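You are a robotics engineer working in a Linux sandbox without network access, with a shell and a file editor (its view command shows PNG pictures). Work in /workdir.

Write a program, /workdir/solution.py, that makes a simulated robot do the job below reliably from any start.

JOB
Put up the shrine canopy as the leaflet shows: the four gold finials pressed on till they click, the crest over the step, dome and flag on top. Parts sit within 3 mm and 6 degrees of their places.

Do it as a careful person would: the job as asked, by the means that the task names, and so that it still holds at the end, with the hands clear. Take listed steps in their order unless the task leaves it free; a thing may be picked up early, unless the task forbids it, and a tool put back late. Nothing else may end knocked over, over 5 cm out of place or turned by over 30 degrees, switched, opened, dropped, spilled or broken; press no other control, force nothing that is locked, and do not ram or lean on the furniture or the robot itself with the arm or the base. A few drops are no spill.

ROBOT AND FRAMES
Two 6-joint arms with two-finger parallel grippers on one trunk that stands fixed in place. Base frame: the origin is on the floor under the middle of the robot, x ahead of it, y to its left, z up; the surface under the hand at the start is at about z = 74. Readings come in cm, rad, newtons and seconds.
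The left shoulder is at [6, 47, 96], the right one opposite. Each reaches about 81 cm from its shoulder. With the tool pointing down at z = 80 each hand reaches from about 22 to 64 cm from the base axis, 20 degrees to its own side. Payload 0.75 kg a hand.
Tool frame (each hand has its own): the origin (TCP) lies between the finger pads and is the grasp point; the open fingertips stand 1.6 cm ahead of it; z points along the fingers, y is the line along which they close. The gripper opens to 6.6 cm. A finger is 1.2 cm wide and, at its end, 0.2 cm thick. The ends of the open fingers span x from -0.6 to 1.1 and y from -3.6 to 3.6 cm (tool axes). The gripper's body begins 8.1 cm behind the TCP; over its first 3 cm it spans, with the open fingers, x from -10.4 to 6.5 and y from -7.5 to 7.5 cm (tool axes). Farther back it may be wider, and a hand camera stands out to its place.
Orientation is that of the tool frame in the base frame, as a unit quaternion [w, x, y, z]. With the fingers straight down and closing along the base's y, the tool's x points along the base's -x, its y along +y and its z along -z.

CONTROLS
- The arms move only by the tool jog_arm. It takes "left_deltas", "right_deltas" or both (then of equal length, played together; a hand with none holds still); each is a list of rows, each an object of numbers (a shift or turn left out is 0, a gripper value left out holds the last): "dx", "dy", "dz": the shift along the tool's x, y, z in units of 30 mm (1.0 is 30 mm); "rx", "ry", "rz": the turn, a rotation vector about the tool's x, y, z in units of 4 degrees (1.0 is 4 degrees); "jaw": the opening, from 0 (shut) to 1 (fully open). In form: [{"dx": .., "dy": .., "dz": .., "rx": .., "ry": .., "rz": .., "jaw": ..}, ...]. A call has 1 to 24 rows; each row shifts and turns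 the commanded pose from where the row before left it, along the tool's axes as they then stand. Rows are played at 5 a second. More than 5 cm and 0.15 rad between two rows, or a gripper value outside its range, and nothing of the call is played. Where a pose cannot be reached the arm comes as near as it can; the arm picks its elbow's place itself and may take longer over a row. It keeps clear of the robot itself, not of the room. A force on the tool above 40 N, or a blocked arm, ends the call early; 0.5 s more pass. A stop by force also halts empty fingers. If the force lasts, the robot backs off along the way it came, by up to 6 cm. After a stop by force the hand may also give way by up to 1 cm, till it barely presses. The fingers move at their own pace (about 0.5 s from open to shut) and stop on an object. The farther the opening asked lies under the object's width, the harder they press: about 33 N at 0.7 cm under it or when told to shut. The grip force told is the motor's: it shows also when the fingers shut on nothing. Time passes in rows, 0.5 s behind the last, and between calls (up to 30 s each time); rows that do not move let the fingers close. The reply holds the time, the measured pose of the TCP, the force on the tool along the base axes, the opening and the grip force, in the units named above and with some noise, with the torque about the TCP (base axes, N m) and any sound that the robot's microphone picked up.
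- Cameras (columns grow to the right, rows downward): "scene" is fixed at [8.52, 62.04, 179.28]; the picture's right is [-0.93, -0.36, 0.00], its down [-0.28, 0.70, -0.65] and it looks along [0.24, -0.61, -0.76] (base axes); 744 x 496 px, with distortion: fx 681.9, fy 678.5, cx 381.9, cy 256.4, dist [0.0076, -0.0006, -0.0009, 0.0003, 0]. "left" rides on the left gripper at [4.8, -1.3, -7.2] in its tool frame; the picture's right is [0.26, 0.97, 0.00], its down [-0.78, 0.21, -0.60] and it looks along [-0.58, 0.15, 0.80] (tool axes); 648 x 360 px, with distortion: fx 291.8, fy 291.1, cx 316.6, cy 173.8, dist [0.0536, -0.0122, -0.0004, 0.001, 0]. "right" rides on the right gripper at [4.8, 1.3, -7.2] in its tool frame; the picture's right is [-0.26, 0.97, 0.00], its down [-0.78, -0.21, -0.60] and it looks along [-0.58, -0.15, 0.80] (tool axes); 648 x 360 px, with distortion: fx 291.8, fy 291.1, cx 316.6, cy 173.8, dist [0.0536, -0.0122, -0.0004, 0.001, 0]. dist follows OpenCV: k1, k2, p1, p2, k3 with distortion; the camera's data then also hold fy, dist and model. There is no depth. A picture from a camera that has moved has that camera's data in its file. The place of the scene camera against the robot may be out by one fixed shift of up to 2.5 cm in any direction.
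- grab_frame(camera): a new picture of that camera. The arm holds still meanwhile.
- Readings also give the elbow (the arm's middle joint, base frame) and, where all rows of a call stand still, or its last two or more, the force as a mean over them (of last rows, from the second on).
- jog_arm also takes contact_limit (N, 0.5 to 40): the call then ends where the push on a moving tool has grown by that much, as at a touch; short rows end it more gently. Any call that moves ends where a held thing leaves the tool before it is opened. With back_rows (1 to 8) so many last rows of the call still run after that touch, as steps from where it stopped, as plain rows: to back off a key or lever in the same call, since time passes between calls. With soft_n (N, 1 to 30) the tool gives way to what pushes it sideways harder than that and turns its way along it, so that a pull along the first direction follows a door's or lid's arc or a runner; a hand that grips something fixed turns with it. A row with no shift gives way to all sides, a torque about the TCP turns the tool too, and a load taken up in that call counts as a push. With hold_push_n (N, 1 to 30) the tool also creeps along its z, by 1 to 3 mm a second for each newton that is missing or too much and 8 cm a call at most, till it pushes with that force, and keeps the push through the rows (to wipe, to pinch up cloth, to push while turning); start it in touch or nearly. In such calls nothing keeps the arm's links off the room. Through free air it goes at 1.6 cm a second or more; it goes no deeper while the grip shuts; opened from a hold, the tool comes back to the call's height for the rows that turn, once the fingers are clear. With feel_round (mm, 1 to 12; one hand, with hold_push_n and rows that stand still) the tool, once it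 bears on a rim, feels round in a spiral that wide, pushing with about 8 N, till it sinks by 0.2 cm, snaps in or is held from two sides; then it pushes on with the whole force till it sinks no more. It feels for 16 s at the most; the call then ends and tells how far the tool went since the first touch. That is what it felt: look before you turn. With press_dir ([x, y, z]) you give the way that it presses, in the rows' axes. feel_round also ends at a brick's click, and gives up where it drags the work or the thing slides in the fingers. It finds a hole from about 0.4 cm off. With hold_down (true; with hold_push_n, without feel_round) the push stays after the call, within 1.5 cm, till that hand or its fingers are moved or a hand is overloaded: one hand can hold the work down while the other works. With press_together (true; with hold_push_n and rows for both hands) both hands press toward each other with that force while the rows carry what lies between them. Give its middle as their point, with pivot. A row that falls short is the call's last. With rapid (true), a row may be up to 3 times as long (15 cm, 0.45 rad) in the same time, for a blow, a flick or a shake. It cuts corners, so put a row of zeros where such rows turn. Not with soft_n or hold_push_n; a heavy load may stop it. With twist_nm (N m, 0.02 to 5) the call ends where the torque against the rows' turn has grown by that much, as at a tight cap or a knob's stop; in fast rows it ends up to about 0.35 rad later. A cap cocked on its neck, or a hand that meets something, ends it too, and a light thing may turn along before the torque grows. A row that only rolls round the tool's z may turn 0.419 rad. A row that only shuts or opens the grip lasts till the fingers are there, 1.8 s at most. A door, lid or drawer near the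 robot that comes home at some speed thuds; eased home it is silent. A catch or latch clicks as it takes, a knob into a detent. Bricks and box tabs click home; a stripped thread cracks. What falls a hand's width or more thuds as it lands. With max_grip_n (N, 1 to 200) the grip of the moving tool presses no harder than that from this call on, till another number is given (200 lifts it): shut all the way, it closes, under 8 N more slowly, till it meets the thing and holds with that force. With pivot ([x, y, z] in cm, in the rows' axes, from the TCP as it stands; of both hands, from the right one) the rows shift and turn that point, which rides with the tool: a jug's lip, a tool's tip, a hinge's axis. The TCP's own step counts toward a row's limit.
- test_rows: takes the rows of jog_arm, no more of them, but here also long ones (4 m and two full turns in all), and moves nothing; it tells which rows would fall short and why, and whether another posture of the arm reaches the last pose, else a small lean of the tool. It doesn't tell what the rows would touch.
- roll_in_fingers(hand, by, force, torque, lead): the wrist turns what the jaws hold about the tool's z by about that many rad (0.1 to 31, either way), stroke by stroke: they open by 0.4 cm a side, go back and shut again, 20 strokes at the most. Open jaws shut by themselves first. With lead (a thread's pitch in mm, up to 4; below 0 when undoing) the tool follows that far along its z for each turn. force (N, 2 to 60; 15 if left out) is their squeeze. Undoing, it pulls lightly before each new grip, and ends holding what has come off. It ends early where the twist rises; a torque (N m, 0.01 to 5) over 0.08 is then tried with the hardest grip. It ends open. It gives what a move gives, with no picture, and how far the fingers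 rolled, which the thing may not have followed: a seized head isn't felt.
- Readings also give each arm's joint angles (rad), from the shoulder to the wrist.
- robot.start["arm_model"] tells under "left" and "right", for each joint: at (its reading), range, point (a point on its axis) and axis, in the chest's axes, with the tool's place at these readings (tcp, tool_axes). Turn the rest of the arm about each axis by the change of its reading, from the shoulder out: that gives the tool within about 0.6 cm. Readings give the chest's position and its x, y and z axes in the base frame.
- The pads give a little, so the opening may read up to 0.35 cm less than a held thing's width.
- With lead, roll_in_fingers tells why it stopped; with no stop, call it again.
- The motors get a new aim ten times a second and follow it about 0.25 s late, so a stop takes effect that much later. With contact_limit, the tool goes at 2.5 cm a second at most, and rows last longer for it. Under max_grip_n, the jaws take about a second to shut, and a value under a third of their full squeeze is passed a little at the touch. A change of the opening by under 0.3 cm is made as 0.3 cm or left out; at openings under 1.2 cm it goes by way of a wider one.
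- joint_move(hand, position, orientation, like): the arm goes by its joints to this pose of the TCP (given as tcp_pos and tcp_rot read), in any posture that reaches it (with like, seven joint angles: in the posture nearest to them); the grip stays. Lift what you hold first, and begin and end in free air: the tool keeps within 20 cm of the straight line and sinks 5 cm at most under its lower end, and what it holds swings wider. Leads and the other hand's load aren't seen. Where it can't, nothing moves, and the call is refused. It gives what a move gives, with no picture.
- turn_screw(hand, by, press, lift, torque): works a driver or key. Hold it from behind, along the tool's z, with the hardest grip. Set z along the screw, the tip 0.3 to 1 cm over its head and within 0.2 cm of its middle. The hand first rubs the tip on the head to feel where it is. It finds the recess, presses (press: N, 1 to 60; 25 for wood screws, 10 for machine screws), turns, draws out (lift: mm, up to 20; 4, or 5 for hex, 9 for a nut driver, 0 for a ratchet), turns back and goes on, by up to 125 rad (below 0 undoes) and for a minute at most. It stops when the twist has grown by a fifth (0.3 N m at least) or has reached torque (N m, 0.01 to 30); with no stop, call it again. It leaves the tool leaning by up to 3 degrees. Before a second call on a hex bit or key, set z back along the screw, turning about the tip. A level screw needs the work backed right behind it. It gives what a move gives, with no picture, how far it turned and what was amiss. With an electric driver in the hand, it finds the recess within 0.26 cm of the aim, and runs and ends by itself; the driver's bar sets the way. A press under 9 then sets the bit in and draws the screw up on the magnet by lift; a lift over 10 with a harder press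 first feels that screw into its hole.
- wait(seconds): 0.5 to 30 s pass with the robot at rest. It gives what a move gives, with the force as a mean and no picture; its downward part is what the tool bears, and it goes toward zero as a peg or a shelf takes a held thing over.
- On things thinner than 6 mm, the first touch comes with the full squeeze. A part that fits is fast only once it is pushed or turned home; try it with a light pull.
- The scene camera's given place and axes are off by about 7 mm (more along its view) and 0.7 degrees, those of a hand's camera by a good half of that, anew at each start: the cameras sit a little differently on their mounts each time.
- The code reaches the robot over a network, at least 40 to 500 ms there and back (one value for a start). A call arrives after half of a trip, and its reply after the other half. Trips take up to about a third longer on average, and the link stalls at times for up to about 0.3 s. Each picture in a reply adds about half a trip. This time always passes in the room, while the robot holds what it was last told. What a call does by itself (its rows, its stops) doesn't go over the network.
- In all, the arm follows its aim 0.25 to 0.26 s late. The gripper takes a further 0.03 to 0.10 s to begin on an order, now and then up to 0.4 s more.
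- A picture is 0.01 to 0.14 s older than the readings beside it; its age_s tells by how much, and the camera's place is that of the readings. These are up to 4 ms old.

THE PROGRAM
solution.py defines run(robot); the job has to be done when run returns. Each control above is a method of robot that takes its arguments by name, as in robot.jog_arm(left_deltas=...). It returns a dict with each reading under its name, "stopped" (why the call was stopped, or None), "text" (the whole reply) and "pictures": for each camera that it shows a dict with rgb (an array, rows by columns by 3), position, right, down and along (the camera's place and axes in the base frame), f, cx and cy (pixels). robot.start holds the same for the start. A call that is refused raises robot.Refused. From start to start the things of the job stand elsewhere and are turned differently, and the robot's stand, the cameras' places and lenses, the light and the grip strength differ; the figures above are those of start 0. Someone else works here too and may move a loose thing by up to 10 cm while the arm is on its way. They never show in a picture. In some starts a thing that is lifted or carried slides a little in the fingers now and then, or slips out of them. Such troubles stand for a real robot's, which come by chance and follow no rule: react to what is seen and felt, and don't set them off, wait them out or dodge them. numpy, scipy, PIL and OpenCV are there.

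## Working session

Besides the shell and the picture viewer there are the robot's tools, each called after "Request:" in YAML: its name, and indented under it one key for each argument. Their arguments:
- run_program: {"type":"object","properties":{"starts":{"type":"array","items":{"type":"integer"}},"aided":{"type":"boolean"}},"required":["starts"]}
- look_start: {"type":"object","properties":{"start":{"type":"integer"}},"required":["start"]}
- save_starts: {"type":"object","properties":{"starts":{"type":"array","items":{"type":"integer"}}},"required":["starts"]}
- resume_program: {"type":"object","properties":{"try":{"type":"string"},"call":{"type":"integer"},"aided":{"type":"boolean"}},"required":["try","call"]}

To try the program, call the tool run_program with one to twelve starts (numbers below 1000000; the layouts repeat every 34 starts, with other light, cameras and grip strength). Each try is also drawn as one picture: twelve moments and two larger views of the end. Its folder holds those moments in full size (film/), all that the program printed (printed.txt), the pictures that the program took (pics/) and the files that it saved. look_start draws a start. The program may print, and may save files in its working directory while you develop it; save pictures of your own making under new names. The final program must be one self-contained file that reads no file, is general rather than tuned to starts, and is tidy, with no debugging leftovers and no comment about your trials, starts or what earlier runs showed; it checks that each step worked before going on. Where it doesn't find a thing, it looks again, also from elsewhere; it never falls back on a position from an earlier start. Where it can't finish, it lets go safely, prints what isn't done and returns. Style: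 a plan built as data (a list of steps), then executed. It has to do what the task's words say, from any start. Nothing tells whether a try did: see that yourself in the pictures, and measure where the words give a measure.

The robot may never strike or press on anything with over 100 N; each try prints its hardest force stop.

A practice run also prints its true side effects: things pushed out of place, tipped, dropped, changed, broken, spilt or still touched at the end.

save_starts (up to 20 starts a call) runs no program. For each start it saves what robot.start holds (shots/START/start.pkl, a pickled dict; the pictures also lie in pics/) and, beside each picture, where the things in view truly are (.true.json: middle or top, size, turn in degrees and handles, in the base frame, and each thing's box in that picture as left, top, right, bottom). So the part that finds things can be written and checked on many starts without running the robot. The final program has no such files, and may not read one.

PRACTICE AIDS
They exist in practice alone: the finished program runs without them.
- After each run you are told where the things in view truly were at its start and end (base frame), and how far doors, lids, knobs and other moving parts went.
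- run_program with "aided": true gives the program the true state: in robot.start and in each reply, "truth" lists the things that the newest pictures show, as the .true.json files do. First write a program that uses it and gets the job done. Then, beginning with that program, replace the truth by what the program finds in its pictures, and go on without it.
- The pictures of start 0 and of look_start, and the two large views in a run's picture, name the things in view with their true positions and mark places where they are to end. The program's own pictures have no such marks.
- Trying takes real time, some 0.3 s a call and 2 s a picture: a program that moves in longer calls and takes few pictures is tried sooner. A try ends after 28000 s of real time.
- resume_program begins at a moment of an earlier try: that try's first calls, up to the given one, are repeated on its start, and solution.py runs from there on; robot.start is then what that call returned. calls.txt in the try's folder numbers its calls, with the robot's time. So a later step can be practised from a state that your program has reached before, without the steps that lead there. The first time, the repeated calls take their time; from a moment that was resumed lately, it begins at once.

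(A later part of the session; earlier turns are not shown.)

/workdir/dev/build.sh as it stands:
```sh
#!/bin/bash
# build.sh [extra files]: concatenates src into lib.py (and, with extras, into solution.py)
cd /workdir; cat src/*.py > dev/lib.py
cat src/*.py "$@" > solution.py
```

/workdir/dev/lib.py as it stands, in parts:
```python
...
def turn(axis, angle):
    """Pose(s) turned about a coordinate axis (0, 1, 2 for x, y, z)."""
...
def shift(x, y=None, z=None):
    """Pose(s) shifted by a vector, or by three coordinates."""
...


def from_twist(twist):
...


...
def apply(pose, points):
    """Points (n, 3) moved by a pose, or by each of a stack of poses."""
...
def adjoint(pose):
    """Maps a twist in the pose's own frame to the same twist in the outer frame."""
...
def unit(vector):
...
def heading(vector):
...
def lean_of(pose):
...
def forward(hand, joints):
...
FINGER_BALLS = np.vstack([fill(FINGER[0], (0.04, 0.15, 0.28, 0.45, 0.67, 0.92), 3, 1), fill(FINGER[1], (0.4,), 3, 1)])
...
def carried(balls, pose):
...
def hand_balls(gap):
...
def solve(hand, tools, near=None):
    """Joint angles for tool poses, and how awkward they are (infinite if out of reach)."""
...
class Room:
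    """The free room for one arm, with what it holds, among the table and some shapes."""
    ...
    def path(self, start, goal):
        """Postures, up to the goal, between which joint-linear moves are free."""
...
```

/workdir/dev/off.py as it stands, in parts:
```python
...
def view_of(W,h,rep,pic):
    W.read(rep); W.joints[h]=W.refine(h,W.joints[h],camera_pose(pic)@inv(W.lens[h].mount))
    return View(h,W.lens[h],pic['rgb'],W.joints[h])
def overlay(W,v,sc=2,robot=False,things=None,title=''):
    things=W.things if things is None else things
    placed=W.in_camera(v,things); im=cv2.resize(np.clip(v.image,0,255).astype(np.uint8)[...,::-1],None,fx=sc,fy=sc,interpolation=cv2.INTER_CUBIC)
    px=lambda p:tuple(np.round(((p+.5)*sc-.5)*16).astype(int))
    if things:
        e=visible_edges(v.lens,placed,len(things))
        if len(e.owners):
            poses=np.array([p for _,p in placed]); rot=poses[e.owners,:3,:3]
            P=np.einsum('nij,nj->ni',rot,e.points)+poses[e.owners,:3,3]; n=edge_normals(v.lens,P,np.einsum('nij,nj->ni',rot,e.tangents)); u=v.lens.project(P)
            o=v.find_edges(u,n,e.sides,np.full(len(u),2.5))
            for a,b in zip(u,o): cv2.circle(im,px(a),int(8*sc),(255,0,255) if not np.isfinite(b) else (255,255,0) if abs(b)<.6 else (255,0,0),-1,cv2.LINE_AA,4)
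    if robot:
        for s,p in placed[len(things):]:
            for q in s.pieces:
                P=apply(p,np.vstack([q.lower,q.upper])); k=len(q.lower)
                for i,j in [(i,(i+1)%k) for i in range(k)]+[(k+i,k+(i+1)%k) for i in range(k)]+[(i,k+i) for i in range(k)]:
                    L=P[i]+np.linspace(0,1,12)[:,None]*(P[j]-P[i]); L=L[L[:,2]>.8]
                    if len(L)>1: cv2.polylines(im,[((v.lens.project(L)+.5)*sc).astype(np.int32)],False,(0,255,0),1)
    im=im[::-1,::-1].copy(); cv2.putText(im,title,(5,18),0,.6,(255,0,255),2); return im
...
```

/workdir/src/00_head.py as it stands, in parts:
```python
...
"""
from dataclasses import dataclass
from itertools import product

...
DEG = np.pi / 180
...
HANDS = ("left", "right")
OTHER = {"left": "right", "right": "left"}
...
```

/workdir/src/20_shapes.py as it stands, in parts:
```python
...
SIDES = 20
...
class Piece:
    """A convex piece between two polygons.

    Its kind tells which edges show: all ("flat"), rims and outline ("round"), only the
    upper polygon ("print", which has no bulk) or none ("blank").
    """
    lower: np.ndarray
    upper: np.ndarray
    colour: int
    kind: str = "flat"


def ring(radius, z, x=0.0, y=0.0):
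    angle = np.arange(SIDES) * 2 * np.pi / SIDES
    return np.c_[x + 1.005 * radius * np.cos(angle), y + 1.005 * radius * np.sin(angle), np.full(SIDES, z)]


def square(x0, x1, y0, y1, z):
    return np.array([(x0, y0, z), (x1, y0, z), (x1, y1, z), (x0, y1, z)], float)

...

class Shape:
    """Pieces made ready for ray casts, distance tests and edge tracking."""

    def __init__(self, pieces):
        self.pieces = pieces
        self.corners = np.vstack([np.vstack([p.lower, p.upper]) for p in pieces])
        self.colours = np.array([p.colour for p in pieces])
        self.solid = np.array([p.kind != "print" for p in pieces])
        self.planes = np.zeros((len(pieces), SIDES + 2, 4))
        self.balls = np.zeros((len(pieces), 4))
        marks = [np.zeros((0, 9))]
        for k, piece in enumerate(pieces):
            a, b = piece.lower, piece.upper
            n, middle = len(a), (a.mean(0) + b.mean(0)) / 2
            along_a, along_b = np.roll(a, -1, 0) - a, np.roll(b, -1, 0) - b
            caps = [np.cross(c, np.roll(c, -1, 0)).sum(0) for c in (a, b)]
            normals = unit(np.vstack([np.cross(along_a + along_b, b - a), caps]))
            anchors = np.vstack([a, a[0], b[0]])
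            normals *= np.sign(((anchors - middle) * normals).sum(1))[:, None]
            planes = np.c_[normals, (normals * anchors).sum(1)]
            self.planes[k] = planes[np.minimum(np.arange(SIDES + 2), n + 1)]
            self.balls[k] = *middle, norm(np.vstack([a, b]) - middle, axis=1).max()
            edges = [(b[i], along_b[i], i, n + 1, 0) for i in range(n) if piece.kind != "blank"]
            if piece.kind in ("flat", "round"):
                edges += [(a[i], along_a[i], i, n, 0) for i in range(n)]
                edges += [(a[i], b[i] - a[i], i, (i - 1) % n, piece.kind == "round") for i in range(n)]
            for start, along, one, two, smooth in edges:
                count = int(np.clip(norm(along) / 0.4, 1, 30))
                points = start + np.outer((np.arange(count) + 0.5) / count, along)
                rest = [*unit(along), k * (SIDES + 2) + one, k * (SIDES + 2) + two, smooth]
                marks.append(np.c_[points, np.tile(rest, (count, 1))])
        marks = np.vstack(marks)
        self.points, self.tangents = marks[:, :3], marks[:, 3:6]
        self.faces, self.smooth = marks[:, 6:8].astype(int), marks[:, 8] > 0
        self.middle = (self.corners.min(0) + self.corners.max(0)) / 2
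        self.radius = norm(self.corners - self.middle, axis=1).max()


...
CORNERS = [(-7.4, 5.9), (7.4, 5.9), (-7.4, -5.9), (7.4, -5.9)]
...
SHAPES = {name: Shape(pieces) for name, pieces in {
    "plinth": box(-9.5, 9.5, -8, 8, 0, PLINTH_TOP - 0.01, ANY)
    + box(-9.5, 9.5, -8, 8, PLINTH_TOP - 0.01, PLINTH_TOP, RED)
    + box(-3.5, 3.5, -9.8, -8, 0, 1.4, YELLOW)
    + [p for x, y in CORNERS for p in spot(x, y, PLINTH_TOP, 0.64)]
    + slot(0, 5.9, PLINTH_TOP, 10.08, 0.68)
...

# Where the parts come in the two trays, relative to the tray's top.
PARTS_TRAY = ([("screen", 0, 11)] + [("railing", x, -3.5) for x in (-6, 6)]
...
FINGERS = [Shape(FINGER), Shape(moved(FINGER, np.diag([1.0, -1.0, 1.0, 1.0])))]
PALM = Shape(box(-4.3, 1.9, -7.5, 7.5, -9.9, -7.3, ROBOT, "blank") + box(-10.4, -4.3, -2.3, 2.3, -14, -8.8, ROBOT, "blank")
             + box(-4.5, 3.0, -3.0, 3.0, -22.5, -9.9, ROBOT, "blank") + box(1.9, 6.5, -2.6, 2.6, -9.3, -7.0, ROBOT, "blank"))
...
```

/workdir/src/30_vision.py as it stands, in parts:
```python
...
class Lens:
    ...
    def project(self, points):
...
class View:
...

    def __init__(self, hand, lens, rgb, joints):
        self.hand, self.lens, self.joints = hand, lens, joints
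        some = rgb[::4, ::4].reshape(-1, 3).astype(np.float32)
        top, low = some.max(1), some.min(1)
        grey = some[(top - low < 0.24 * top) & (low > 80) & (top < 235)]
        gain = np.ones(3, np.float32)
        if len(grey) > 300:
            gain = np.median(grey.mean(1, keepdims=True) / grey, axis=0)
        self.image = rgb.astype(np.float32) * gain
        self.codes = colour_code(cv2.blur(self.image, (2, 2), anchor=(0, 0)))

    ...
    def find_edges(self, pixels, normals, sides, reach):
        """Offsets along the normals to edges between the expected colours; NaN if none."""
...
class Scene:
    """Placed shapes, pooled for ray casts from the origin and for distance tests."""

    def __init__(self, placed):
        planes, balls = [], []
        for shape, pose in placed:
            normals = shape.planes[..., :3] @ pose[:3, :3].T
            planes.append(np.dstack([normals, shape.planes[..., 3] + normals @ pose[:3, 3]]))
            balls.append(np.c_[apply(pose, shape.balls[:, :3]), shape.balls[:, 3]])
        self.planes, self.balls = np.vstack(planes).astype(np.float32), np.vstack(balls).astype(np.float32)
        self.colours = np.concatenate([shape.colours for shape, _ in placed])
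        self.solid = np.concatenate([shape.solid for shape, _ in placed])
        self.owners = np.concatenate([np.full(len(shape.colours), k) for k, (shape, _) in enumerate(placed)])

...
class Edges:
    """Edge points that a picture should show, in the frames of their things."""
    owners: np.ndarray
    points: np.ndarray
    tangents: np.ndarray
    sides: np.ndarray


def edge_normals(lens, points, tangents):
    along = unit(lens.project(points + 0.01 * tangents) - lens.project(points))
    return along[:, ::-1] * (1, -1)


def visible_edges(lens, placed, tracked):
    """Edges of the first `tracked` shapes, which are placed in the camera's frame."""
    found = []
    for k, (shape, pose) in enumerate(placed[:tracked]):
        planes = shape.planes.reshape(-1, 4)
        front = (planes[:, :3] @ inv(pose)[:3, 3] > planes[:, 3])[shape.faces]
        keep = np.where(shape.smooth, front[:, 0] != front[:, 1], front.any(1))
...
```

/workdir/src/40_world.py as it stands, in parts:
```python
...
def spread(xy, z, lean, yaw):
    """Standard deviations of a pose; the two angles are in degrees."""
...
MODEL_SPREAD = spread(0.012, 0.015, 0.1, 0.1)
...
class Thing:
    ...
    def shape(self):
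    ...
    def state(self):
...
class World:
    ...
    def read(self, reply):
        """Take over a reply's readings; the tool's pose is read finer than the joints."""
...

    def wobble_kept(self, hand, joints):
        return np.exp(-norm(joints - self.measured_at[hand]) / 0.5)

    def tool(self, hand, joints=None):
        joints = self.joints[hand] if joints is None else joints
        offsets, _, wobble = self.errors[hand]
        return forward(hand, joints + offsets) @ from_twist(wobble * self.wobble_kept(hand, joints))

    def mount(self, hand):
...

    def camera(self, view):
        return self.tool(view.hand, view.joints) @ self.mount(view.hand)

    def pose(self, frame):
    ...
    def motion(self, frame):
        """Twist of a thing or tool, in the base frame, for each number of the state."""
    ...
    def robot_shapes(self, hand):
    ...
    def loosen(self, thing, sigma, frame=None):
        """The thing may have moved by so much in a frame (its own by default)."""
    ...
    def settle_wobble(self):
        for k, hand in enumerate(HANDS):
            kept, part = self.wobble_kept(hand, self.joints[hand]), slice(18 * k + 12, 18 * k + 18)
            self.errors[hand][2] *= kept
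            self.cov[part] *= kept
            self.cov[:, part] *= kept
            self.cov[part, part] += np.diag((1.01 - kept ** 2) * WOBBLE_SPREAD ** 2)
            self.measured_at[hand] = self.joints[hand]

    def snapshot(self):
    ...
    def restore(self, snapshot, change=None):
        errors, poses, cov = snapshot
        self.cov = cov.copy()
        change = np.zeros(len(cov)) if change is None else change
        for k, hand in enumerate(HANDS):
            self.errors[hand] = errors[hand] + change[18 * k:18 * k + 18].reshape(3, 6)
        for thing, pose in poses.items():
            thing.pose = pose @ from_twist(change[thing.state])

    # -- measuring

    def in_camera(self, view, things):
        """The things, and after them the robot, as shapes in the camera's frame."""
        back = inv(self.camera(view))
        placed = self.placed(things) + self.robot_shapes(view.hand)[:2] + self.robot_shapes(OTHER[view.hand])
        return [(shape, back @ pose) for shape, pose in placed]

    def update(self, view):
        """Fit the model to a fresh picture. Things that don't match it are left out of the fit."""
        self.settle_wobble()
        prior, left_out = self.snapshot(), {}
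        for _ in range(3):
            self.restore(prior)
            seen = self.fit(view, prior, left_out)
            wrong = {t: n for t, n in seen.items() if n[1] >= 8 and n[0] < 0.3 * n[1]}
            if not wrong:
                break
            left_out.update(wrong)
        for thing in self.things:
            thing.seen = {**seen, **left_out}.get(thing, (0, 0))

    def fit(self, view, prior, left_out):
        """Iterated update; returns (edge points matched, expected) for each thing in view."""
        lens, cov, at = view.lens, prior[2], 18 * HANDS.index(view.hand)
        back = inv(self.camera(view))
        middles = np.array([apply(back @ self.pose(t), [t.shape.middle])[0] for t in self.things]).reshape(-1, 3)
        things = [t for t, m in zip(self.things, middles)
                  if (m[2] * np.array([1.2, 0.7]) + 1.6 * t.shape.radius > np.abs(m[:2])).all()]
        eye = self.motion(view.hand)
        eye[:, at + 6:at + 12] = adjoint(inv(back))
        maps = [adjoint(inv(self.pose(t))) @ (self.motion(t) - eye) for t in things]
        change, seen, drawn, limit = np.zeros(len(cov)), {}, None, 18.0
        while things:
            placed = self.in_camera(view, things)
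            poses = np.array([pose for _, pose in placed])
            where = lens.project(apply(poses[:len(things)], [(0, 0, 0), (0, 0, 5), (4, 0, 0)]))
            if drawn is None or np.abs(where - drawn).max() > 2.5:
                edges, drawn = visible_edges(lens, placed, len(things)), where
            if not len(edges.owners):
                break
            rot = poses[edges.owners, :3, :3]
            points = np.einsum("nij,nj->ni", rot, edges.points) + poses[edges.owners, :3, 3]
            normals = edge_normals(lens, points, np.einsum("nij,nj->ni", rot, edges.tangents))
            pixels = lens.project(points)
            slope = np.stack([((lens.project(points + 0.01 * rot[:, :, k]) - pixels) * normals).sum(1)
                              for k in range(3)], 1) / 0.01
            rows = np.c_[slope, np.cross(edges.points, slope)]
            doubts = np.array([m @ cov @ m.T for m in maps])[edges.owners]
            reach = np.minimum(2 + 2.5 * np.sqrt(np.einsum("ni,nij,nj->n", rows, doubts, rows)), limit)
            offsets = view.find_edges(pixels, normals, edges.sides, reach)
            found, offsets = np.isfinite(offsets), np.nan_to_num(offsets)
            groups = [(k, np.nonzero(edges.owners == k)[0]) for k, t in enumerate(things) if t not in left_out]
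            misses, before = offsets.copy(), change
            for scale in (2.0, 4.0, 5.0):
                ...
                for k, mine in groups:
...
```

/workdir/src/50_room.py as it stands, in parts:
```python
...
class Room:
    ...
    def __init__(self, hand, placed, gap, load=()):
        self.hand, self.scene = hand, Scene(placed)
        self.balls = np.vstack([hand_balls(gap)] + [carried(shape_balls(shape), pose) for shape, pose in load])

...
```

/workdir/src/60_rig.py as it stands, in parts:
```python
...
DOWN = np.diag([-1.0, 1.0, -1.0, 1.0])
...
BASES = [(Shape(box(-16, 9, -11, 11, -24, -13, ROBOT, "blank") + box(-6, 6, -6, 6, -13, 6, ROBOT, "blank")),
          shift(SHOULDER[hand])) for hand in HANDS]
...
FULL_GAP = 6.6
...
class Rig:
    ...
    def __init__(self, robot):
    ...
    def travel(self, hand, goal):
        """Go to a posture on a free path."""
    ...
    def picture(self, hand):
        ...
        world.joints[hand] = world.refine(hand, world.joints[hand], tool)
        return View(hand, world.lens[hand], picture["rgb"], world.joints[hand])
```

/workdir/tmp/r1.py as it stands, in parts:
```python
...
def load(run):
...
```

```bash
cd /workdir && cat > tmp/fr2.py <<'EOF'
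import sys,pickle,numpy as np
np.set_printoptions(precision=1,suppress=True,linewidth=200)
D=pickle.load(open(sys.argv[1]+'/data.pkl','rb'))
E=np.array([d[2] for d in D])*10
print('mean',E.mean(0).T); print('std',E.std(0).T)
for e in E[:7]: print(e[:,0],'\n',e[:,1],'\n',e[:,2],'\n')
EOF
python3 tmp/fr2.py runs/016_start18
```

```text
mean [[-0.1  0.2 -0.2 -0.3 -0.  -0.2 -0.2  0.1  0.2  0.  -0. ]
 [ 0.  -0.1 -0.2 -0.2 -0.2 -0.  -0.   0.1  0.1  0.2  0.2]
 [29.3  8.5  6.9  5.8  5.   3.7  2.5  2.   1.2 -0.2 -1.1]]
std [[0.5 0.7 0.6 0.5 0.4 0.4 0.6 0.7 0.6 0.5 0.6]
 [0.4 0.8 0.7 0.5 0.5 0.5 0.5 0.6 0.6 0.4 0.3]
 [0.7 1.4 1.2 1.2 1.1 1.4 1.4 1.4 1.6 2.3 2.5]]
[-0.9  0.3 -0.2 -0.4  0.3  0.1 -0.  -0.2 -0.5  0.8  0.5] 
 [ 0.3 -0.5 -0.6 -0.7 -0.7 -0.7 -0.1  1.   1.1  0.5  0.4] 
 [29.   8.   5.   4.7  4.5  4.   2.7  1.7  0.7 -1.5 -3.1] 

[ 0.   0.9  0.4 -0.7 -0.7 -0.5 -0.1  0.1  0.2  0.3  0.1] 
 [-0.9 -0.8 -0.5 -0.4 -0.3 -0.1 -0.2  0.1  0.2  0.2  0.4] 
 [28.5  8.2  6.6  3.9  3.5  2.8  1.5  0.3 -0.6 -1.2 -1.8] 

[ 0.2  0.3 -0.5 -0.6  0.8 -0.4 -0.5  0.1  0.1  0.2  0.1] 
 [-0.4  0.3  0.4  0.4  0.5 -0.2 -0.1 -0.1 -0.2 -0.3 -0.2] 
 [29.1  8.4  7.1  7.2  7.2  3.2  3.4  3.5  3.5  3.   2.6] 

[ 0.  -1.  -0.9 -0.2 -0.2  0.   1.   1.6 -0.2  0.2 -0.2] 
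 [ 0.8 -0.7 -0.8 -0.7 -0.5 -0.7 -0.   0.2  0.4  0.4  0.5] 
 [29.7  8.   7.7  6.6  5.2  2.8  2.3  2.1 -2.1 -2.3 -4.6] 

[ 0.1  0.1 -0.4 -0.2  0.6 -0.2 -0.4 -0.2  0.6  0.7  0.7] 
 [ 0.4  0.2  0.4  0.3  0.2  0.3  0.2  0.2  0.3 -0.  -0. ] 
 [30.3 11.6  9.5  8.4  7.9  6.4  4.4  4.1  4.1  3.8  3.2] 

[ 0.4 -0.1 -0.6 -0.7 -0.4 -0.3 -0.1  0.6  1.2 -0.4 -0.6] 
 [ 0.1 -0.4 -0.7 -0.9 -0.5  0.5  0.4  0.7  1.1  1.   0.8] 
 [29.6  7.7  6.   4.9  4.   0.6 -0.2 -0.3 -0.5 -4.4 -4.9] 

[ 0.2 -0.2 -0.4  0.2  0.  -0.  -0.1  0.6  0.5 -0.9 -0.9] 
 [-0.1  1.5  1.1  0.2 -0.2 -0.3  0.   0.  -0.2 -0.1 -0.1] 
 [29.9  7.8  6.2  5.4  3.9  2.4  1.7  1.5  1.  -1.7 -1.9] 
```

```bash
cd /workdir && python3 - <<'EOF'
import re
s=open('src/40_world.py').read()
i=s.index('    # -- measuring')
s=s[:i]+'''    # -- measuring

    def in_camera(self, hand, things):
        """The things, and after them the robot, as shapes in the camera's frame."""
        back = inv(self.camera(hand))
        placed = self.placed(things) + self.robot_shapes(hand)[:2] + self.robot_shapes(OTHER[hand])
        return [(shape, back @ pose) for shape, pose in placed]

    def in_sight(self, hand):
        """The things that a camera may see, and how each moves against it with the state."""
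        camera, at = self.camera(hand), 18 * HANDS.index(hand)
        middles = [apply(inv(camera) @ self.pose(t), [t.shape.middle])[0] for t in self.things]
        things = [t for t, m in zip(self.things, middles)
                  if (m[2] * np.array([1.2, 0.7]) + 1.6 * t.shape.radius > np.abs(m[:2])).all()]
        eye = self.motion(hand)
        eye[:, at + 6:at + 12] = adjoint(camera)
        return things, [adjoint(inv(self.pose(t))) @ (self.motion(t) - eye) for t in things]

    def update(self, view, guesses=()):
        """Fit the model to a fresh picture. Things that don't match it are left out of the fit."""
        self.settle_wobble()
        prior, left_out = self.snapshot(), {}
        for _ in range(3):
            self.restore(prior)
            seen = self.fit(view, prior, left_out)
            wrong = {t: n for t, n in seen.items() if n[1] >= 8 and n[0] < 0.3 * n[1]}
            if not wrong:
                break
            left_out.update(wrong)
        for thing in self.things:
            thing.seen = {**seen, **left_out}.get(thing, (0, 0))

    def fit(self, view, prior, left_out):
        """Iterated update; returns (edge points matched, expected) for each thing in view."""
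        lens, cov = view.lens, prior[2]
        things, maps = self.in_sight(view.hand)
        change, seen, drawn, limit = np.zeros(len(cov)), {}, None, 18.0
        while things:
            placed = self.in_camera(view.hand, things)
            where = lens.project(apply(np.array([pose for _, pose in placed]), [(0, 0, 0), (0, 0, 5), (4, 0, 0)]))
            if drawn is None or np.abs(where - drawn)[:len(things)].max() > 2.5:
                edges, drawn = visible_edges(lens, placed, len(things)), where
            if not len(edges.owners):
                break
            pixels, normals, rows = edges.drawn(lens, placed)
            doubts = np.array([m @ cov @ m.T for m in maps])[edges.owners]
            reach = np.minimum(2 + 2.5 * np.sqrt(np.einsum("ni,nij,nj->n", rows, doubts, rows)), limit)
            offsets = view.find_edges(pixels, normals, edges.sides, reach)
            found, offsets = np.isfinite(offsets), np.nan_to_num(offsets)
            groups = [(k, np.nonzero(edges.owners == k)[0]) for k, t in enumerate(things) if t not in left_out]
            misses, before = offsets.copy(), change
            for scale in (2.0, 4.0, 5.0):
                weights = found / (np.maximum(0.5, reach / scale) ** 2 + misses ** 2)
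                info, pull = np.zeros_like(cov), np.zeros(len(cov))
                for k, mine in groups:
                    own = rows[mine].T * weights[mine] @ rows[mine]
                    soften = maps[k].T @ inv(np.eye(6) + own * MODEL_SPREAD ** 2)
                    info += soften @ own @ maps[k]
                    pull += soften @ (rows[mine].T @ (weights * offsets)[mine] + own @ maps[k] @ before)
                after = np.linalg.solve(np.eye(len(cov)) + cov @ info, cov)
                change = after @ pull
                steps = np.array([m @ (change - before) for m in maps])
                misses = offsets - (rows * steps[edges.owners]).sum(1)
            self.restore(prior, change)
            self.cov = (after + after.T) / 2
            seen = {things[k]: (int((found & (np.abs(misses) < 1.2))[mine].sum()), len(mine)) for k, mine in groups}
            if limit <= 2.5:
                break
            limit = max(2.5, 0.62 * reach.max())
        return seen

    def foresee(self, hand, joints, thing, other, point):
        """The doubt that would be left after a picture from another posture."""
        kept, now, measured_at = self.snapshot(), self.joints[hand], dict(self.measured_at)
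        self.joints[hand] = joints - self.errors[hand][0]
        self.settle_wobble()
        things, maps = self.in_sight(hand)
        if thing in things:
            placed, info = self.in_camera(hand, things), np.zeros_like(self.cov)
            edges = visible_edges(self.lens[hand], placed, len(things))
            rows = edges.drawn(self.lens[hand], placed)[2]
            for k, matrix in enumerate(maps):
                own = rows[edges.owners == k].T @ rows[edges.owners == k]
                info += matrix.T @ inv(np.eye(6) + own * MODEL_SPREAD ** 2) @ own @ matrix
            self.cov = np.linalg.solve(np.eye(len(info)) + self.cov @ info, self.cov)
        doubt = self.doubt(thing, other, point)
        self.joints[hand], self.measured_at = now, measured_at
        self.restore(kept)
        return doubt


'''
s=s.replace('''    def camera(self, view):
        return self.tool(view.hand, view.joints) @ self.mount(view.hand)''','''    def camera(self, hand):
        return self.tool(hand) @ self.mount(hand)''')
s=s.replace('''    def wobble_kept(self, hand, joints):
        return np.exp(-norm(joints - self.measured_at[hand]) / 0.5)

    def tool(self, hand, joints=None):
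        joints = self.joints[hand] if joints is None else joints
        offsets, _, wobble = self.errors[hand]
        return forward(hand, joints + offsets) @ from_twist(wobble * self.wobble_kept(hand, joints))
''','''    def wobble_kept(self, hand):
        return np.exp(-norm(self.joints[hand] - self.measured_at[hand]) / 0.5)

    def tool(self, hand):
        offsets, _, wobble = self.errors[hand]
        return forward(hand, self.joints[hand] + offsets) @ from_twist(wobble * self.wobble_kept(hand))
''').replace('self.wobble_kept(hand, self.joints[hand])','self.wobble_kept(hand)')
open('src/40_world.py','w').write(s)
s=open('src/30_vision.py').read()
s=s.replace('''    sides: np.ndarray

''','''    sides: np.ndarray

    def drawn(self, lens, placed):
        """Their pixels, their normals there, and how far a twist of its thing moves each along that."""
        poses = np.array([pose for _, pose in placed])[self.owners]
        rot = poses[:, :3, :3]
        points = np.einsum("nij,nj->ni", rot, self.points) + poses[:, :3, 3]
        normals = edge_normals(lens, points, np.einsum("nij,nj->ni", rot, self.tangents))
        pixels = lens.project(points)
        slope = np.stack([((lens.project(points + 0.01 * rot[:, :, k]) - pixels) * normals).sum(1)
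                          for k in range(3)], 1) / 0.01
        return pixels, normals, np.c_[slope, np.cross(self.points, slope)]

''',1).replace('''    def __init__(self, hand, lens, rgb, joints):
        self.hand, self.lens, self.joints = hand, lens, joints''','''    def __init__(self, hand, lens, rgb):
        self.hand, self.lens = hand, lens''')
open('src/30_vision.py','w').write(s)
s=open('src/60_rig.py').read()
s=s.replace('picture["rgb"], world.joints[hand])','picture["rgb"])')
s=s.rstrip()+'''

    def look(self, *hands):
        for hand in hands:
            self.world.update(self.picture(hand))

    def viewpoints(self, hand, target, distances):
        """Free postures that show a point from different sides, and how awkward each is."""
        mount = self.world.mount(hand)
        turns = np.array([turn(2, way * DEG) @ turn(1, -tilt * DEG) @ DOWN @ turn(2, roll * DEG) for way, tilt, roll
                          in product(range(0, 360, 20), range(0, 106, 15), (-90, -45, 0, 45, 90, 160, 200))])
        tools = np.concatenate([shift(target) @ turns @ shift(-apply(mount, [(0, -0.15 * d, d)])[0]) for d in distances])
        joints, cost = solve(hand, tools)
        cost += 0.15 * np.abs(joints - self.posture(hand)).sum(1)
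        order = np.argsort(cost)[:min(400, np.isfinite(cost).sum())]
        if len(order):
            order = order[self.room(hand).at(joints[order]) > 2.0]
        sight = (tools[order] @ mount)[:, :3, 3] - target
        cells = np.c_[heading(sight) // 0.7, unit(sight)[:, 2] // 0.3, norm(sight, axis=1) // 7]
        best = order[np.sort(np.unique(cells, axis=0, return_index=True)[1])]
        return joints[best], cost[best]

    def watch(self, hand, thing, other, point=(0, 0, 0)):
        """Bring a camera to where it tells most about a point of a thing against another frame."""
        world = self.world
        target = apply(world.pose(thing), [(np.array(point) + thing.shape.middle) / 2])[0]
        postures, costs = self.viewpoints(hand, target, (16, 23, 32, 45))
        postures, costs = np.vstack([self.posture(hand), postures[:24]]), np.r_[0, costs[:24] + 1]
        kept = world.snapshot()
        world.loosen(thing, spread(0.2, 0.2, 2, 2))
        weights = (1, 1, 0.5, 3, 3, 0 if thing.name in TURNED else 4)
        doubts = [norm(world.foresee(hand, joints, thing, other, point) * weights) for joints in postures]
        world.restore(kept)
        for k in np.argsort(np.log(doubts) + 0.06 * costs)[:3]:
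            with suppress(Trouble):
                if k:
                    self.travel(hand, postures[k])
                return


'''
open('src/60_rig.py','w').write(s)
s=open('src/00_head.py').read()
s=s.replace('from dataclasses import dataclass\n','from contextlib import suppress\nfrom dataclasses import dataclass\nfrom functools import cache\n')
open('src/00_head.py','w').write(s)
s=open('src/20_shapes.py').read()
s=s.replace('# Where the parts come','TURNED = ("pillar", "finial", "dome")\n\n# Where the parts come')
open('src/20_shapes.py','w').write(s)
s=open('dev/off.py').read()
s=s.replace("pic['rgb'],W.joints[h])","pic['rgb'])").replace('W.in_camera(v,things)','W.in_camera(v.hand,things)')
open('dev/off.py','w').write(s)
EOF
cat > src/70_grasps.py <<'EOF'
# ---------------------------------------------------------------- grasps

ROUND, FACES = range(0, 360, 15), (0, 180)
# Point between the pads, its lead over the TCP, width, sides, leans from the part's axis, cost.
GRASP_FAMILIES = {
    "screen": [((0, 0, 8.3), 0, 0.6, FACES, range(0, 46, 15), 0)]
    + [(((-x, 0, z), 0, 0.6, (side,), leans, cost)) for side, sign in ((0, 1), (180, -1))
       for x, z, leans, cost in ((3.4 * sign, 7.6, range(15, 91, 15), 0.3), (3.8 * sign, 4.0, range(45, 121, 15), 0.6))],
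    "railing": [((0, 0, 2.6), 0.3, 0.6, FACES, range(0, 61, 15), 0)]
    + [((x, 0, 2.6), 0.3, 0.6, (side,), range(0, 106, 15), 0.6) for side, x in ((0, -2.8), (180, 2.8))],
    "crest": [((0, 0, 1.9), 0.4, 0.6, FACES, range(0, 61, 15), 0)]
    + [((x, 0, 1.2), 0.8, 0.6, (side,), range(30, 121, 15), 1.0) for side, x in ((0, -2.5), (180, 2.5))],
    "pillar": [((0, 0, 11.6), 0, 2.2, ROUND, range(0, 91, 15), 0.6), ((0, 0, 6.9), 0, 1.7, ROUND, range(45, 121, 15), 0),
               ((0, 0, 0.6), 0.3, 2.2, ROUND, range(90, 151, 30), 1.5)],
    "roof": [((0, 0, 2.6), 0.9, 5.0, ROUND, range(0, 46, 15), 0)],
    "finial": [((0, 0, 1.35), 0.7, 2.1, ROUND, range(0, 121, 15), 0)],
    "dome": [((0, 0, 4.75), 1.25, 1.8, ROUND, range(0, 31, 15), 0), ((0, 0, 1.6), 0.4, 5.4, ROUND, range(0, 166, 15), 1.0)],
    "flag": [((0, 0, 0.8), 1.1, 1.3, ROUND, range(0, 136, 15), 0), ((0, 0, 4.4), 0.5, 0.5, FACES, range(0, 91, 15), 1.0)],
}
SYMMETRY = {name: turn(2, np.array(ROUND if name in TURNED else FACES if name == "railing" else (0,)) * DEG)
            for name in GRASP_FAMILIES}
# How deep each part goes into its seat.
DEPTH = {"screen": 1.4, "railing": 1.4, "crest": 1.0, "pillar": 1.4, "roof": 2.2, "finial": 1.2, "dome": 1.2, "flag": 1.4}
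BACK_OFF, HAND_OVER = 5.0, 5.0


def opening(width):
    return min(FULL_GAP, width + 1.5)


@dataclass
class Grasps:
    """Poses of the tool in a part's frame; those of one kind differ by a symmetry of the part."""
    tools: np.ndarray
    widths: np.ndarray
    costs: np.ndarray
    kinds: np.ndarray

    def best_of_kind(self, costs):
        best = np.full(self.kinds.max() + 1, np.inf)
        np.minimum.at(best, self.kinds, costs)
        return best[self.kinds]


@cache
def grasps_of(name):
    found, kinds, part = [], {}, Scene([(SHAPES[name], np.eye(4))])
    for point, lead, width, sides, leans, cost in GRASP_FAMILIES[name]:
        for side, lean, roll in product(sides, leans, FACES):
            if lean == 0 and roll:
                continue
            tool = shift(point) @ turn(2, side * DEG) @ turn(1, -lean * DEG) @ DOWN @ turn(2, roll * DEG) @ shift(0, 0, -lead)
            if part.room(carried(hand_balls(opening(width)), tool)) > 0.1:
                kind = (abs(point[0]), point[2], lean, roll) if len(SYMMETRY[name]) > 1 else len(found)
                found.append((tool, width, cost, kinds.setdefault(kind, len(kinds))))
    return Grasps(*map(np.array, zip(*found)))


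def access(hand, name, pose, tools, widths, obstacles):
    """How awkward it is to take a part from a pose, or to leave it there, with each grasp."""
    at = pose @ tools
    joints, cost = solve(hand, at)
    others = [solve(hand, near, joints) for near in (at @ shift(0, 0, -BACK_OFF), shift(0, 0, DEPTH[name] + 2) @ at)]
    for posture, apart in others:
        cost += np.where((apart < 1.1) & (posture[:, 4] * joints[:, 4] > 0.03), 0, np.inf)
    cost += 1.2 * lean_of(at @ DOWN) ** 2
    for width in np.unique(widths):
        mine = np.nonzero((widths == width) & np.isfinite(cost))[0]
        room = Room(hand, obstacles, opening(width))
        for postures, least in ((joints, 0.1), (others[0][0], 0.6), (others[1][0], 0.3), ((joints + others[0][0]) / 2, 0.3)):
            if len(mine):
                free = room.at(postures[mine], 1.5)
                cost[mine] += np.where(free > least, 1.2 * np.maximum(0, least + 0.9 - free) ** 2, np.inf)
                mine = mine[free > least]
    return cost


def clash(name, tool, width):
    """For each grasp, how much it is in the way of another hand that holds the part."""
    grasps, half = grasps_of(name), opening(width) / 2
    angle = np.arccos(np.clip(grasps.tools[:, :3, 2] @ tool[:3, 2], -1, 1))
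    cost = np.where(angle > 70 * DEG, 0.8 * np.maximum(0, 2.4 - angle) ** 2, np.inf)
    hand = [(FINGERS[0], shift(0, half, 0)), (FINGERS[1], shift(0, -half, 0)), (PALM, np.eye(4)),
            (FINGERS[0], shift(0, width / 2, 0)), (FINGERS[1], shift(0, -width / 2, 0))]
    scene = Scene([(shape, tool @ pose) for shape, pose in hand])
    for other in np.unique(grasps.widths):
        mine = np.nonzero((grasps.widths == other) & np.isfinite(cost))[0]
        if len(mine):
            balls = np.vstack([hand_balls(opening(other)), hand_balls(other)[:len(FINGER_BALLS) * 2]])
            free = scene.room(carried(balls + np.outer(np.minimum(1.5, -0.2 * balls[:, 2]).clip(0), (0, 0, 0, 1)), grasps.tools[mine]))
            cost[mine] += np.where(free > 0.9, np.maximum(0, 2.5 - free) ** 2, np.inf)
    return cost


@cache
def clash_of(name, index):
    grasps = grasps_of(name)
    return grasps.best_of_kind(clash(name, grasps.tools[index], grasps.widths[index]))


def with_hand_over(name, values):
    """What it costs to seat a part from each grasp if it may pass to the other hand once more."""
    grasps, better = grasps_of(name), dict(values)
    for hand in HANDS:
        theirs = values[OTHER[hand]]
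        firsts = np.unique(grasps.kinds, return_index=True)[1]
        firsts = firsts[np.argsort(theirs[firsts])]
        for index in firsts[np.isfinite(theirs[firsts])][:40]:
            better[hand] = np.minimum(better[hand], theirs[index] + HAND_OVER + clash_of(name, index))
    return better


EOF
cat > tmp/p1.py <<'EOF'
import sys; sys.path.insert(0,'/workdir/dev')
from plan_view import *
for n in GRASP_FAMILIES:
    t=time.time(); g=grasps_of(n); print(n,len(g.tools),g.kinds.max()+1,'%.2f'%(time.time()-t),end=' | ')
print()
def targets(W):
    P=W.things[0]; by=lambda n:[t for t in W.things if t.name==n]; roof=by('roof')[0]
    yield 'screen',P,shift(0,5.9,2.8)
    for x in(-7.4,7.4): yield 'railing',P,shift(x,0,2.8)@turn(2,np.pi/2)
    for x,y in CORNERS: yield 'pillar',P,shift(x,y,2.8)
    yield 'roof',P,shift(0,0,14.8)
    for x,y in CORNERS: yield 'finial',roof,shift(x,y,1)
    yield 'crest',roof,shift(0,-6.8,1)
    if by('dome'):
        yield 'dome',roof,shift(0,0,3.4)
        if by('flag'): yield 'flag',by('dome')[0],shift(0,0,5)
def trial(s,spot=None):
    W=world(s); out=[]
    if spot is not None: W.things[0].pose=spot
    P=W.things[0].pose
    for n,base,seat in targets(W):
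        g=grasps_of(n); goal=W.pose(base)@seat; best=(np.inf,'--',None)
        parts=[t for t in W.things if t.name==n and not t.done]
        obs=lambda t:W.placed([u for u in W.things if u is not t])+BASES
        V={h:g.best_of_kind(access(h,n,goal,g.tools,g.widths,obs(None)))+g.costs for h in HANDS}
        picks={(t,h):access(h,n,W.pose(t),g.tools,g.widths,obs(t)) for t in parts for h in HANDS}
        for k in range(3):
            for (t,h),c in picks.items():
                if (c+V[h]).min()<best[0]-.01: best=((c+V[h]).min(),h[0].upper()+'+'*k,t)
            if best[0]<5*(k+1) or k==2: break
            V=with_hand_over(n,V) if n!='finial' else {h:np.minimum(V[h],V[OTHER[h]].min()+5) for h in HANDS}
        t=best[2] or parts[0]; t.done=True; t.pose,t.parent=seat,base
        out.append('%s:%s%.0f'%(n[:2],best[1],min(best[0],99)))
    print(s,P[:2,3].round(0),'%.0f'%(np.degrees(heading(P[:3,0]))),' '.join(out),flush=True)
if __name__=='__main__':
    for s in map(int,sys.argv[1:]):
        t=time.time(); trial(s); print('   %.1fs'%(time.time()-t))
EOF
dev/build.sh; python3 tmp/p1.py 18 0 10 21
```

```text
screen 62 62 0.01 | railing 48 24 0.01 | crest 46 46 0.01 | pillar 720 30 0.23 | roof 168 168 0.03 | finial 12 1 0.08 | dome 672 28 0.16 | flag 330 330 0.08 | 
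18 [44.  3.] -87 sc:L2 ra:L2 ra:L3 pi:L1 pi:L3 pi:L1 pi:L1 ro:R1 fi:--99 fi:--99 fi:--99 fi:--99 cr:R1 do:R1 fl:--99
   2.6s
0 [ 40. -24.] -95 sc:L+9 ra:R2 ra:L+9 pi:R1 pi:R2 pi:L2 pi:R3 ro:R0 fi:--99 fi:--99 fi:--99 fi:--99 cr:R0 do:R0 fl:--99
   2.2s
10 [58.  1.] -102 sc:--99 ra:L2 ra:--99 pi:L4 pi:--99 pi:L1 pi:L2 ro:R3 fi:--99 fi:--99 fi:--99 fi:--99 cr:--99 do:R4 fl:--99
   1.7s
21 [47. -2.] -96 sc:L+9 ra:L2 ra:L+8 pi:L2 pi:L5 pi:L1 pi:L2 ro:R1 fi:--99 fi:--99 fi:--99 fi:--99 cr:R1 do:R1 fl:--99
   1.3s
```

```bash
cd /workdir && python3 - <<'EOF'
s=open('src/20_shapes.py').read()
old=s[s.index("        self.planes = np.zeros((len(pieces), SIDES + 2, 4))"):s.index("            edges = [(b[i], along_b[i]")]
new='''        self.planes = np.array([planes_of(p.lower, p.upper) for p in pieces])
        self.hulls = np.array([planes_of(*p.hull()) for p in pieces])
        self.balls = np.array([ball_round(np.vstack(p.hull())) for p in pieces])
        marks = [np.zeros((0, 9))]
        for k, piece in enumerate(pieces):
            a, b, n = piece.lower, piece.upper, len(piece.lower)
            along_a, along_b = np.roll(a, -1, 0) - a, np.roll(b, -1, 0) - b
'''
s=s.replace(old,new)
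s=s.replace('''    kind: str = "flat"

''','''    kind: str = "flat"

    def hull(self):
        """The two polygons, with a cone widened to a cylinder."""
        if self.kind != "round":
            return self.lower, self.upper
        radius = max(self.lower[0, 0], self.upper[0, 0])
        return ring(radius, self.lower[0, 2]), ring(radius, self.upper[0, 2])

''',1)
s=s.replace('''class Shape:
''','''def planes_of(a, b):
    """Outward normals and offsets of the sides, then of the two ends, padded to one length."""
    caps = [np.cross(c, np.roll(c, -1, 0)).sum(0) for c in (a, b)]
    normals = unit(np.vstack([np.cross(np.roll(a + b, -1, 0) - a - b, b - a), caps]))
    anchors = np.vstack([a, a[0], b[0]])
    normals *= np.sign(((anchors - (a + b).mean(0) / 2) * normals).sum(1))[:, None]
    return np.c_[normals, (normals * anchors).sum(1)][np.minimum(np.arange(SIDES + 2), len(a) + 1)]


def ball_round(points):
    middle = (points.min(0) + points.max(0)) / 2
    return np.r_[middle, norm(points - middle, axis=1).max()]


class Shape:
''',1)
s=s.replace('''        self.middle = (self.corners.min(0) + self.corners.max(0)) / 2
        self.radius = norm(self.corners - self.middle, axis=1).max()
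''','''        self.middle, self.radius = ball_round(self.corners)[:3], ball_round(self.corners)[3]
''')
open('src/20_shapes.py','w').write(s)
s=open('src/30_vision.py').read()
old=s[s.index('    """Placed shapes, pooled'):s.index('        self.colours = np.concatenate')]
new='''    """Placed shapes, pooled for ray casts from the origin or, as hulls, for distance tests."""

    def __init__(self, placed, hulls=False):
        planes, balls = [], []
        for shape, pose in placed:
            own = shape.hulls if hulls else shape.planes
            normals = own[..., :3] @ pose[:3, :3].T
            planes.append(np.dstack([normals, own[..., 3] + normals @ pose[:3, 3]]))
            balls.append(np.c_[apply(pose, shape.balls[:, :3]), shape.balls[:, 3]])
        self.planes, self.balls = np.vstack(planes).astype(np.float32), np.vstack(balls).astype(np.float32)
'''
s=s.replace(old,new); open('src/30_vision.py','w').write(s)
s=open('src/50_room.py').read(); s=s.replace('Scene(placed)','Scene(placed, hulls=True)'); open('src/50_room.py','w').write(s)
s=open('src/70_grasps.py').read(); s=s.replace('np.eye(4))])\n    for point','np.eye(4))], hulls=True)\n    for point'); open('src/70_grasps.py','w').write(s)
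EOF
dev/build.sh; python3 tmp/p1.py $(seq 0 33) | grep -v 's$'
```

```text
screen 62 62 0.01 | railing 48 24 0.01 | crest 46 46 0.01 | pillar 744 31 0.24 | roof 168 168 0.03 | finial 408 17 0.08 | dome 672 28 0.16 | flag 330 330 0.07 | 
0 [ 40. -24.] -95 sc:L+9 ra:R2 ra:L+9 pi:R1 pi:R2 pi:L2 pi:R3 ro:R0 fi:R1 fi:R1 fi:R2 fi:R2 cr:R0 do:R0 fl:--99
1 [ 57. -10.] -65 sc:--99 ra:L+8 ra:--99 pi:L3 pi:--99 pi:L2 pi:L+10 ro:R1 fi:L4 fi:R5 fi:L3 fi:L+6 cr:R1 do:R1 fl:--99
2 [51. -3.] -93 sc:L+12 ra:L2 ra:L+9 pi:L2 pi:--99 pi:L1 pi:L2 ro:R1 fi:L3 fi:L+6 fi:L1 fi:L3 cr:R1
3 [ 57. -21.] -80 sc:--99 ra:R3 ra:L+8 pi:R3 pi:R6 pi:L+10 pi:L+10 ro:R0 fi:R3 fi:R2 fi:R4 fi:L+6 cr:R1 do:R1 fl:--99
4 [57. -1.] -102 sc:L+11 ra:L2 ra:--99 pi:L4 pi:L+12 pi:L1 pi:L2 ro:R2 fi:L4 fi:L+7 fi:L2 fi:L4 cr:R3 do:R3 fl:--99
5 [ 47. -15.] -76 sc:L+9 ra:R2 ra:L+8 pi:R3 pi:R4 pi:L2 pi:L+10 ro:R0 fi:R2 fi:R2 fi:L3 fi:L+6 cr:R0 do:R0 fl:--99
6 [52.  3.] -90 sc:L++13 ra:L2 ra:L+8 pi:L2 pi:L5 pi:L1 pi:L2 ro:R2 fi:L3 fi:L+7 fi:L1 fi:L3 cr:R2
7 [ 55. -20.] -91 sc:--99 ra:R2 ra:L+9 pi:R2 pi:R3 pi:L6 pi:R6 ro:R0 fi:R3 fi:R2 fi:R2 fi:R5 cr:R1 do:R0 fl:--99
8 [57. -9.] -88 sc:--99 ra:L+9 ra:--99 pi:L8 pi:R7 pi:L2 pi:L+10 ro:R1 fi:L5 fi:R4 fi:L3 fi:L+6 cr:R2 do:R1 fl:--99
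9 [ 50. -12.] -99 sc:L+9 ra:L4 ra:--99 pi:L5 pi:R8 pi:L1 pi:L7 ro:R0 fi:R3 fi:R5 fi:L3 fi:L+6 cr:R0 do:R0 fl:--99
10 [58.  1.] -102 sc:--99 ra:L2 ra:--99 pi:L4 pi:--99 pi:L1 pi:L2 ro:R3 fi:L4 fi:L+7 fi:L2 fi:L3 cr:R3 do:R4 fl:--99
11 [51. -5.] -68 sc:L++12 ra:L3 ra:L+8 pi:L1 pi:--99 pi:L1 pi:L+11 ro:R1 fi:L3 fi:L+7 fi:L2 fi:L5 cr:R1 do:R1 fl:--99
12 [ 58. -19.] -103 sc:--99 ra:R3 ra:L+8 pi:R3 pi:--99 pi:L7 pi:L+10 ro:R1 fi:R4 fi:R4 fi:L6 fi:L+6 cr:R1 do:R1 fl:--99
13 [ 52. -11.] -91 sc:--99 ra:R3 ra:L+8 pi:R3 pi:R7 pi:L2 pi:L+10 ro:R0 fi:R3 fi:R4 fi:L3 fi:L+6 cr:R1 do:R1 fl:--99
14 [ 52. -20.] -89 sc:L+9 ra:R3 ra:L+9 pi:R3 pi:R6 pi:L3 pi:L+10 ro:R0 fi:R2 fi:R1 fi:R4 fi:L+6 cr:R0 do:R0 fl:--99
15 [56. -5.] -87 sc:--99 ra:L3 ra:--99 pi:L3 pi:--99 pi:L1 pi:L6 ro:R1 fi:L4 fi:R4 fi:L2 fi:L6 cr:R2 do:R2 fl:--99
16 [51. -3.] -88 sc:L+10 ra:L2 ra:L+8 pi:L2 pi:--99 pi:L1 pi:L2 ro:R1 fi:L3 fi:R5 fi:L2 fi:L3 cr:R1 do:R1 fl:--99
17 [ 46. -20.] -102 sc:L+10 ra:R2 ra:L+8 pi:R1 pi:R2 pi:L2 pi:R2 ro:R0 fi:R1 fi:R1 fi:R2 fi:R4 cr:R0 do:R0 fl:--99
18 [44.  3.] -87 sc:L2 ra:L2 ra:L3 pi:L1 pi:L3 pi:L1 pi:L1 ro:R1 fi:L2 fi:L4 fi:L1 fi:L2 cr:R1 do:R1 fl:--99
19 [ 45. -12.] -98 sc:L+9 ra:R2 ra:L+9 pi:R2 pi:R4 pi:L1 pi:L4 ro:R0 fi:R2 fi:R3 fi:L2 fi:L5 cr:R1 do:R0 fl:--99
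20 [ 50. -10.] -76 sc:--99 ra:L+8 ra:--99 pi:L3 pi:--99 pi:L1 pi:L+10 ro:R0 fi:L3 fi:R4 fi:L2 fi:L+6 cr:R0 do:R1 fl:--99
21 [47. -2.] -96 sc:L+9 ra:L2 ra:L+8 pi:L2 pi:L5 pi:L1 pi:L2 ro:R1 fi:L3 fi:L+6 fi:L1 fi:L3 cr:R1 do:R1 fl:--99
22 [52. -0.] -84 sc:L++13 ra:L2 ra:L+8 pi:L2 pi:--99 pi:L1 pi:L2 ro:R2 fi:L3 fi:L+7 fi:L2 fi:L3 cr:R2 do:R2 fl:--99
23 [ 51. -31.] -78 sc:--99 ra:R3 ra:L+8 pi:R1 pi:R2 pi:R2 pi:R4 ro:R0 fi:R1 fi:R1 fi:R1 fi:R2 cr:R0 do:R0 fl:--99
24 [ 52. -12.] -61 sc:--99 ra:R4 ra:L+8 pi:L3 pi:R8 pi:L2 pi:L+10 ro:R0 fi:R2 fi:R4 fi:L3 fi:L+6 cr:R0 do:R1 fl:--99
25 [ 51. -19.] -121 sc:L+10 ra:R2 ra:L+8 pi:R2 pi:R3 pi:L3 pi:L+9 ro:R0 fi:R2 fi:R1 fi:R3 fi:L+6 cr:R0 do:R0
26 [ 49. -11.] -104 sc:L+11 ra:L3 ra:R4 pi:R4 pi:--99 pi:L1 pi:L4 ro:R0 fi:L4 fi:R4 fi:L2 fi:L4 cr:R1 do:R0 fl:--99
27 [ 51. -26.] -91 sc:--99 ra:R2 ra:L+9 pi:R1 pi:R2 pi:R2 pi:R4 ro:R0 fi:R1 fi:R1 fi:R2 fi:R3 cr:R1 do:R0
28 [47. -7.] -84 sc:L+9 ra:L2 ra:R5 pi:L2 pi:R3 pi:L1 pi:L3 ro:R0 fi:L3 fi:R5 fi:L2 fi:L4 cr:R0 do:R1 fl:--99
29 [56. -4.] -76 sc:--99 ra:L4 ra:--99 pi:L3 pi:--99 pi:L1 pi:L+10 ro:R2 fi:L3 fi:L+7 fi:L2 fi:L+6 cr:R2 do:R3 fl:--99
30 [50.  2.] -96 sc:L+10 ra:L2 ra:L4 pi:L2 pi:L4 pi:L1 pi:L1 ro:R2 fi:L3 fi:L5 fi:L1 fi:L3 cr:R2 do:R2 fl:--99
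31 [ 48. -15.] -87 sc:L+9 ra:L+8 ra:--99 pi:L4 pi:--99 pi:L2 pi:L+10 ro:R0 fi:R2 fi:R4 fi:L3 fi:L+6 cr:R0 do:R0 fl:--99
32 [ 56. -12.] -98 sc:L+11 ra:L+9 ra:--99 pi:--99 pi:L+12 pi:L2 pi:L+10 ro:R1 fi:R5 fi:R4 fi:L3 fi:L+6 cr:R1 do:R1 fl:--99
33 [52. -1.] -84 sc:L++14 ra:L2 ra:L+8 pi:L2 pi:--99 pi:L1 pi:L2 ro:R2 fi:L3 fi:L+7 fi:L1 fi:L3 cr:R2
```

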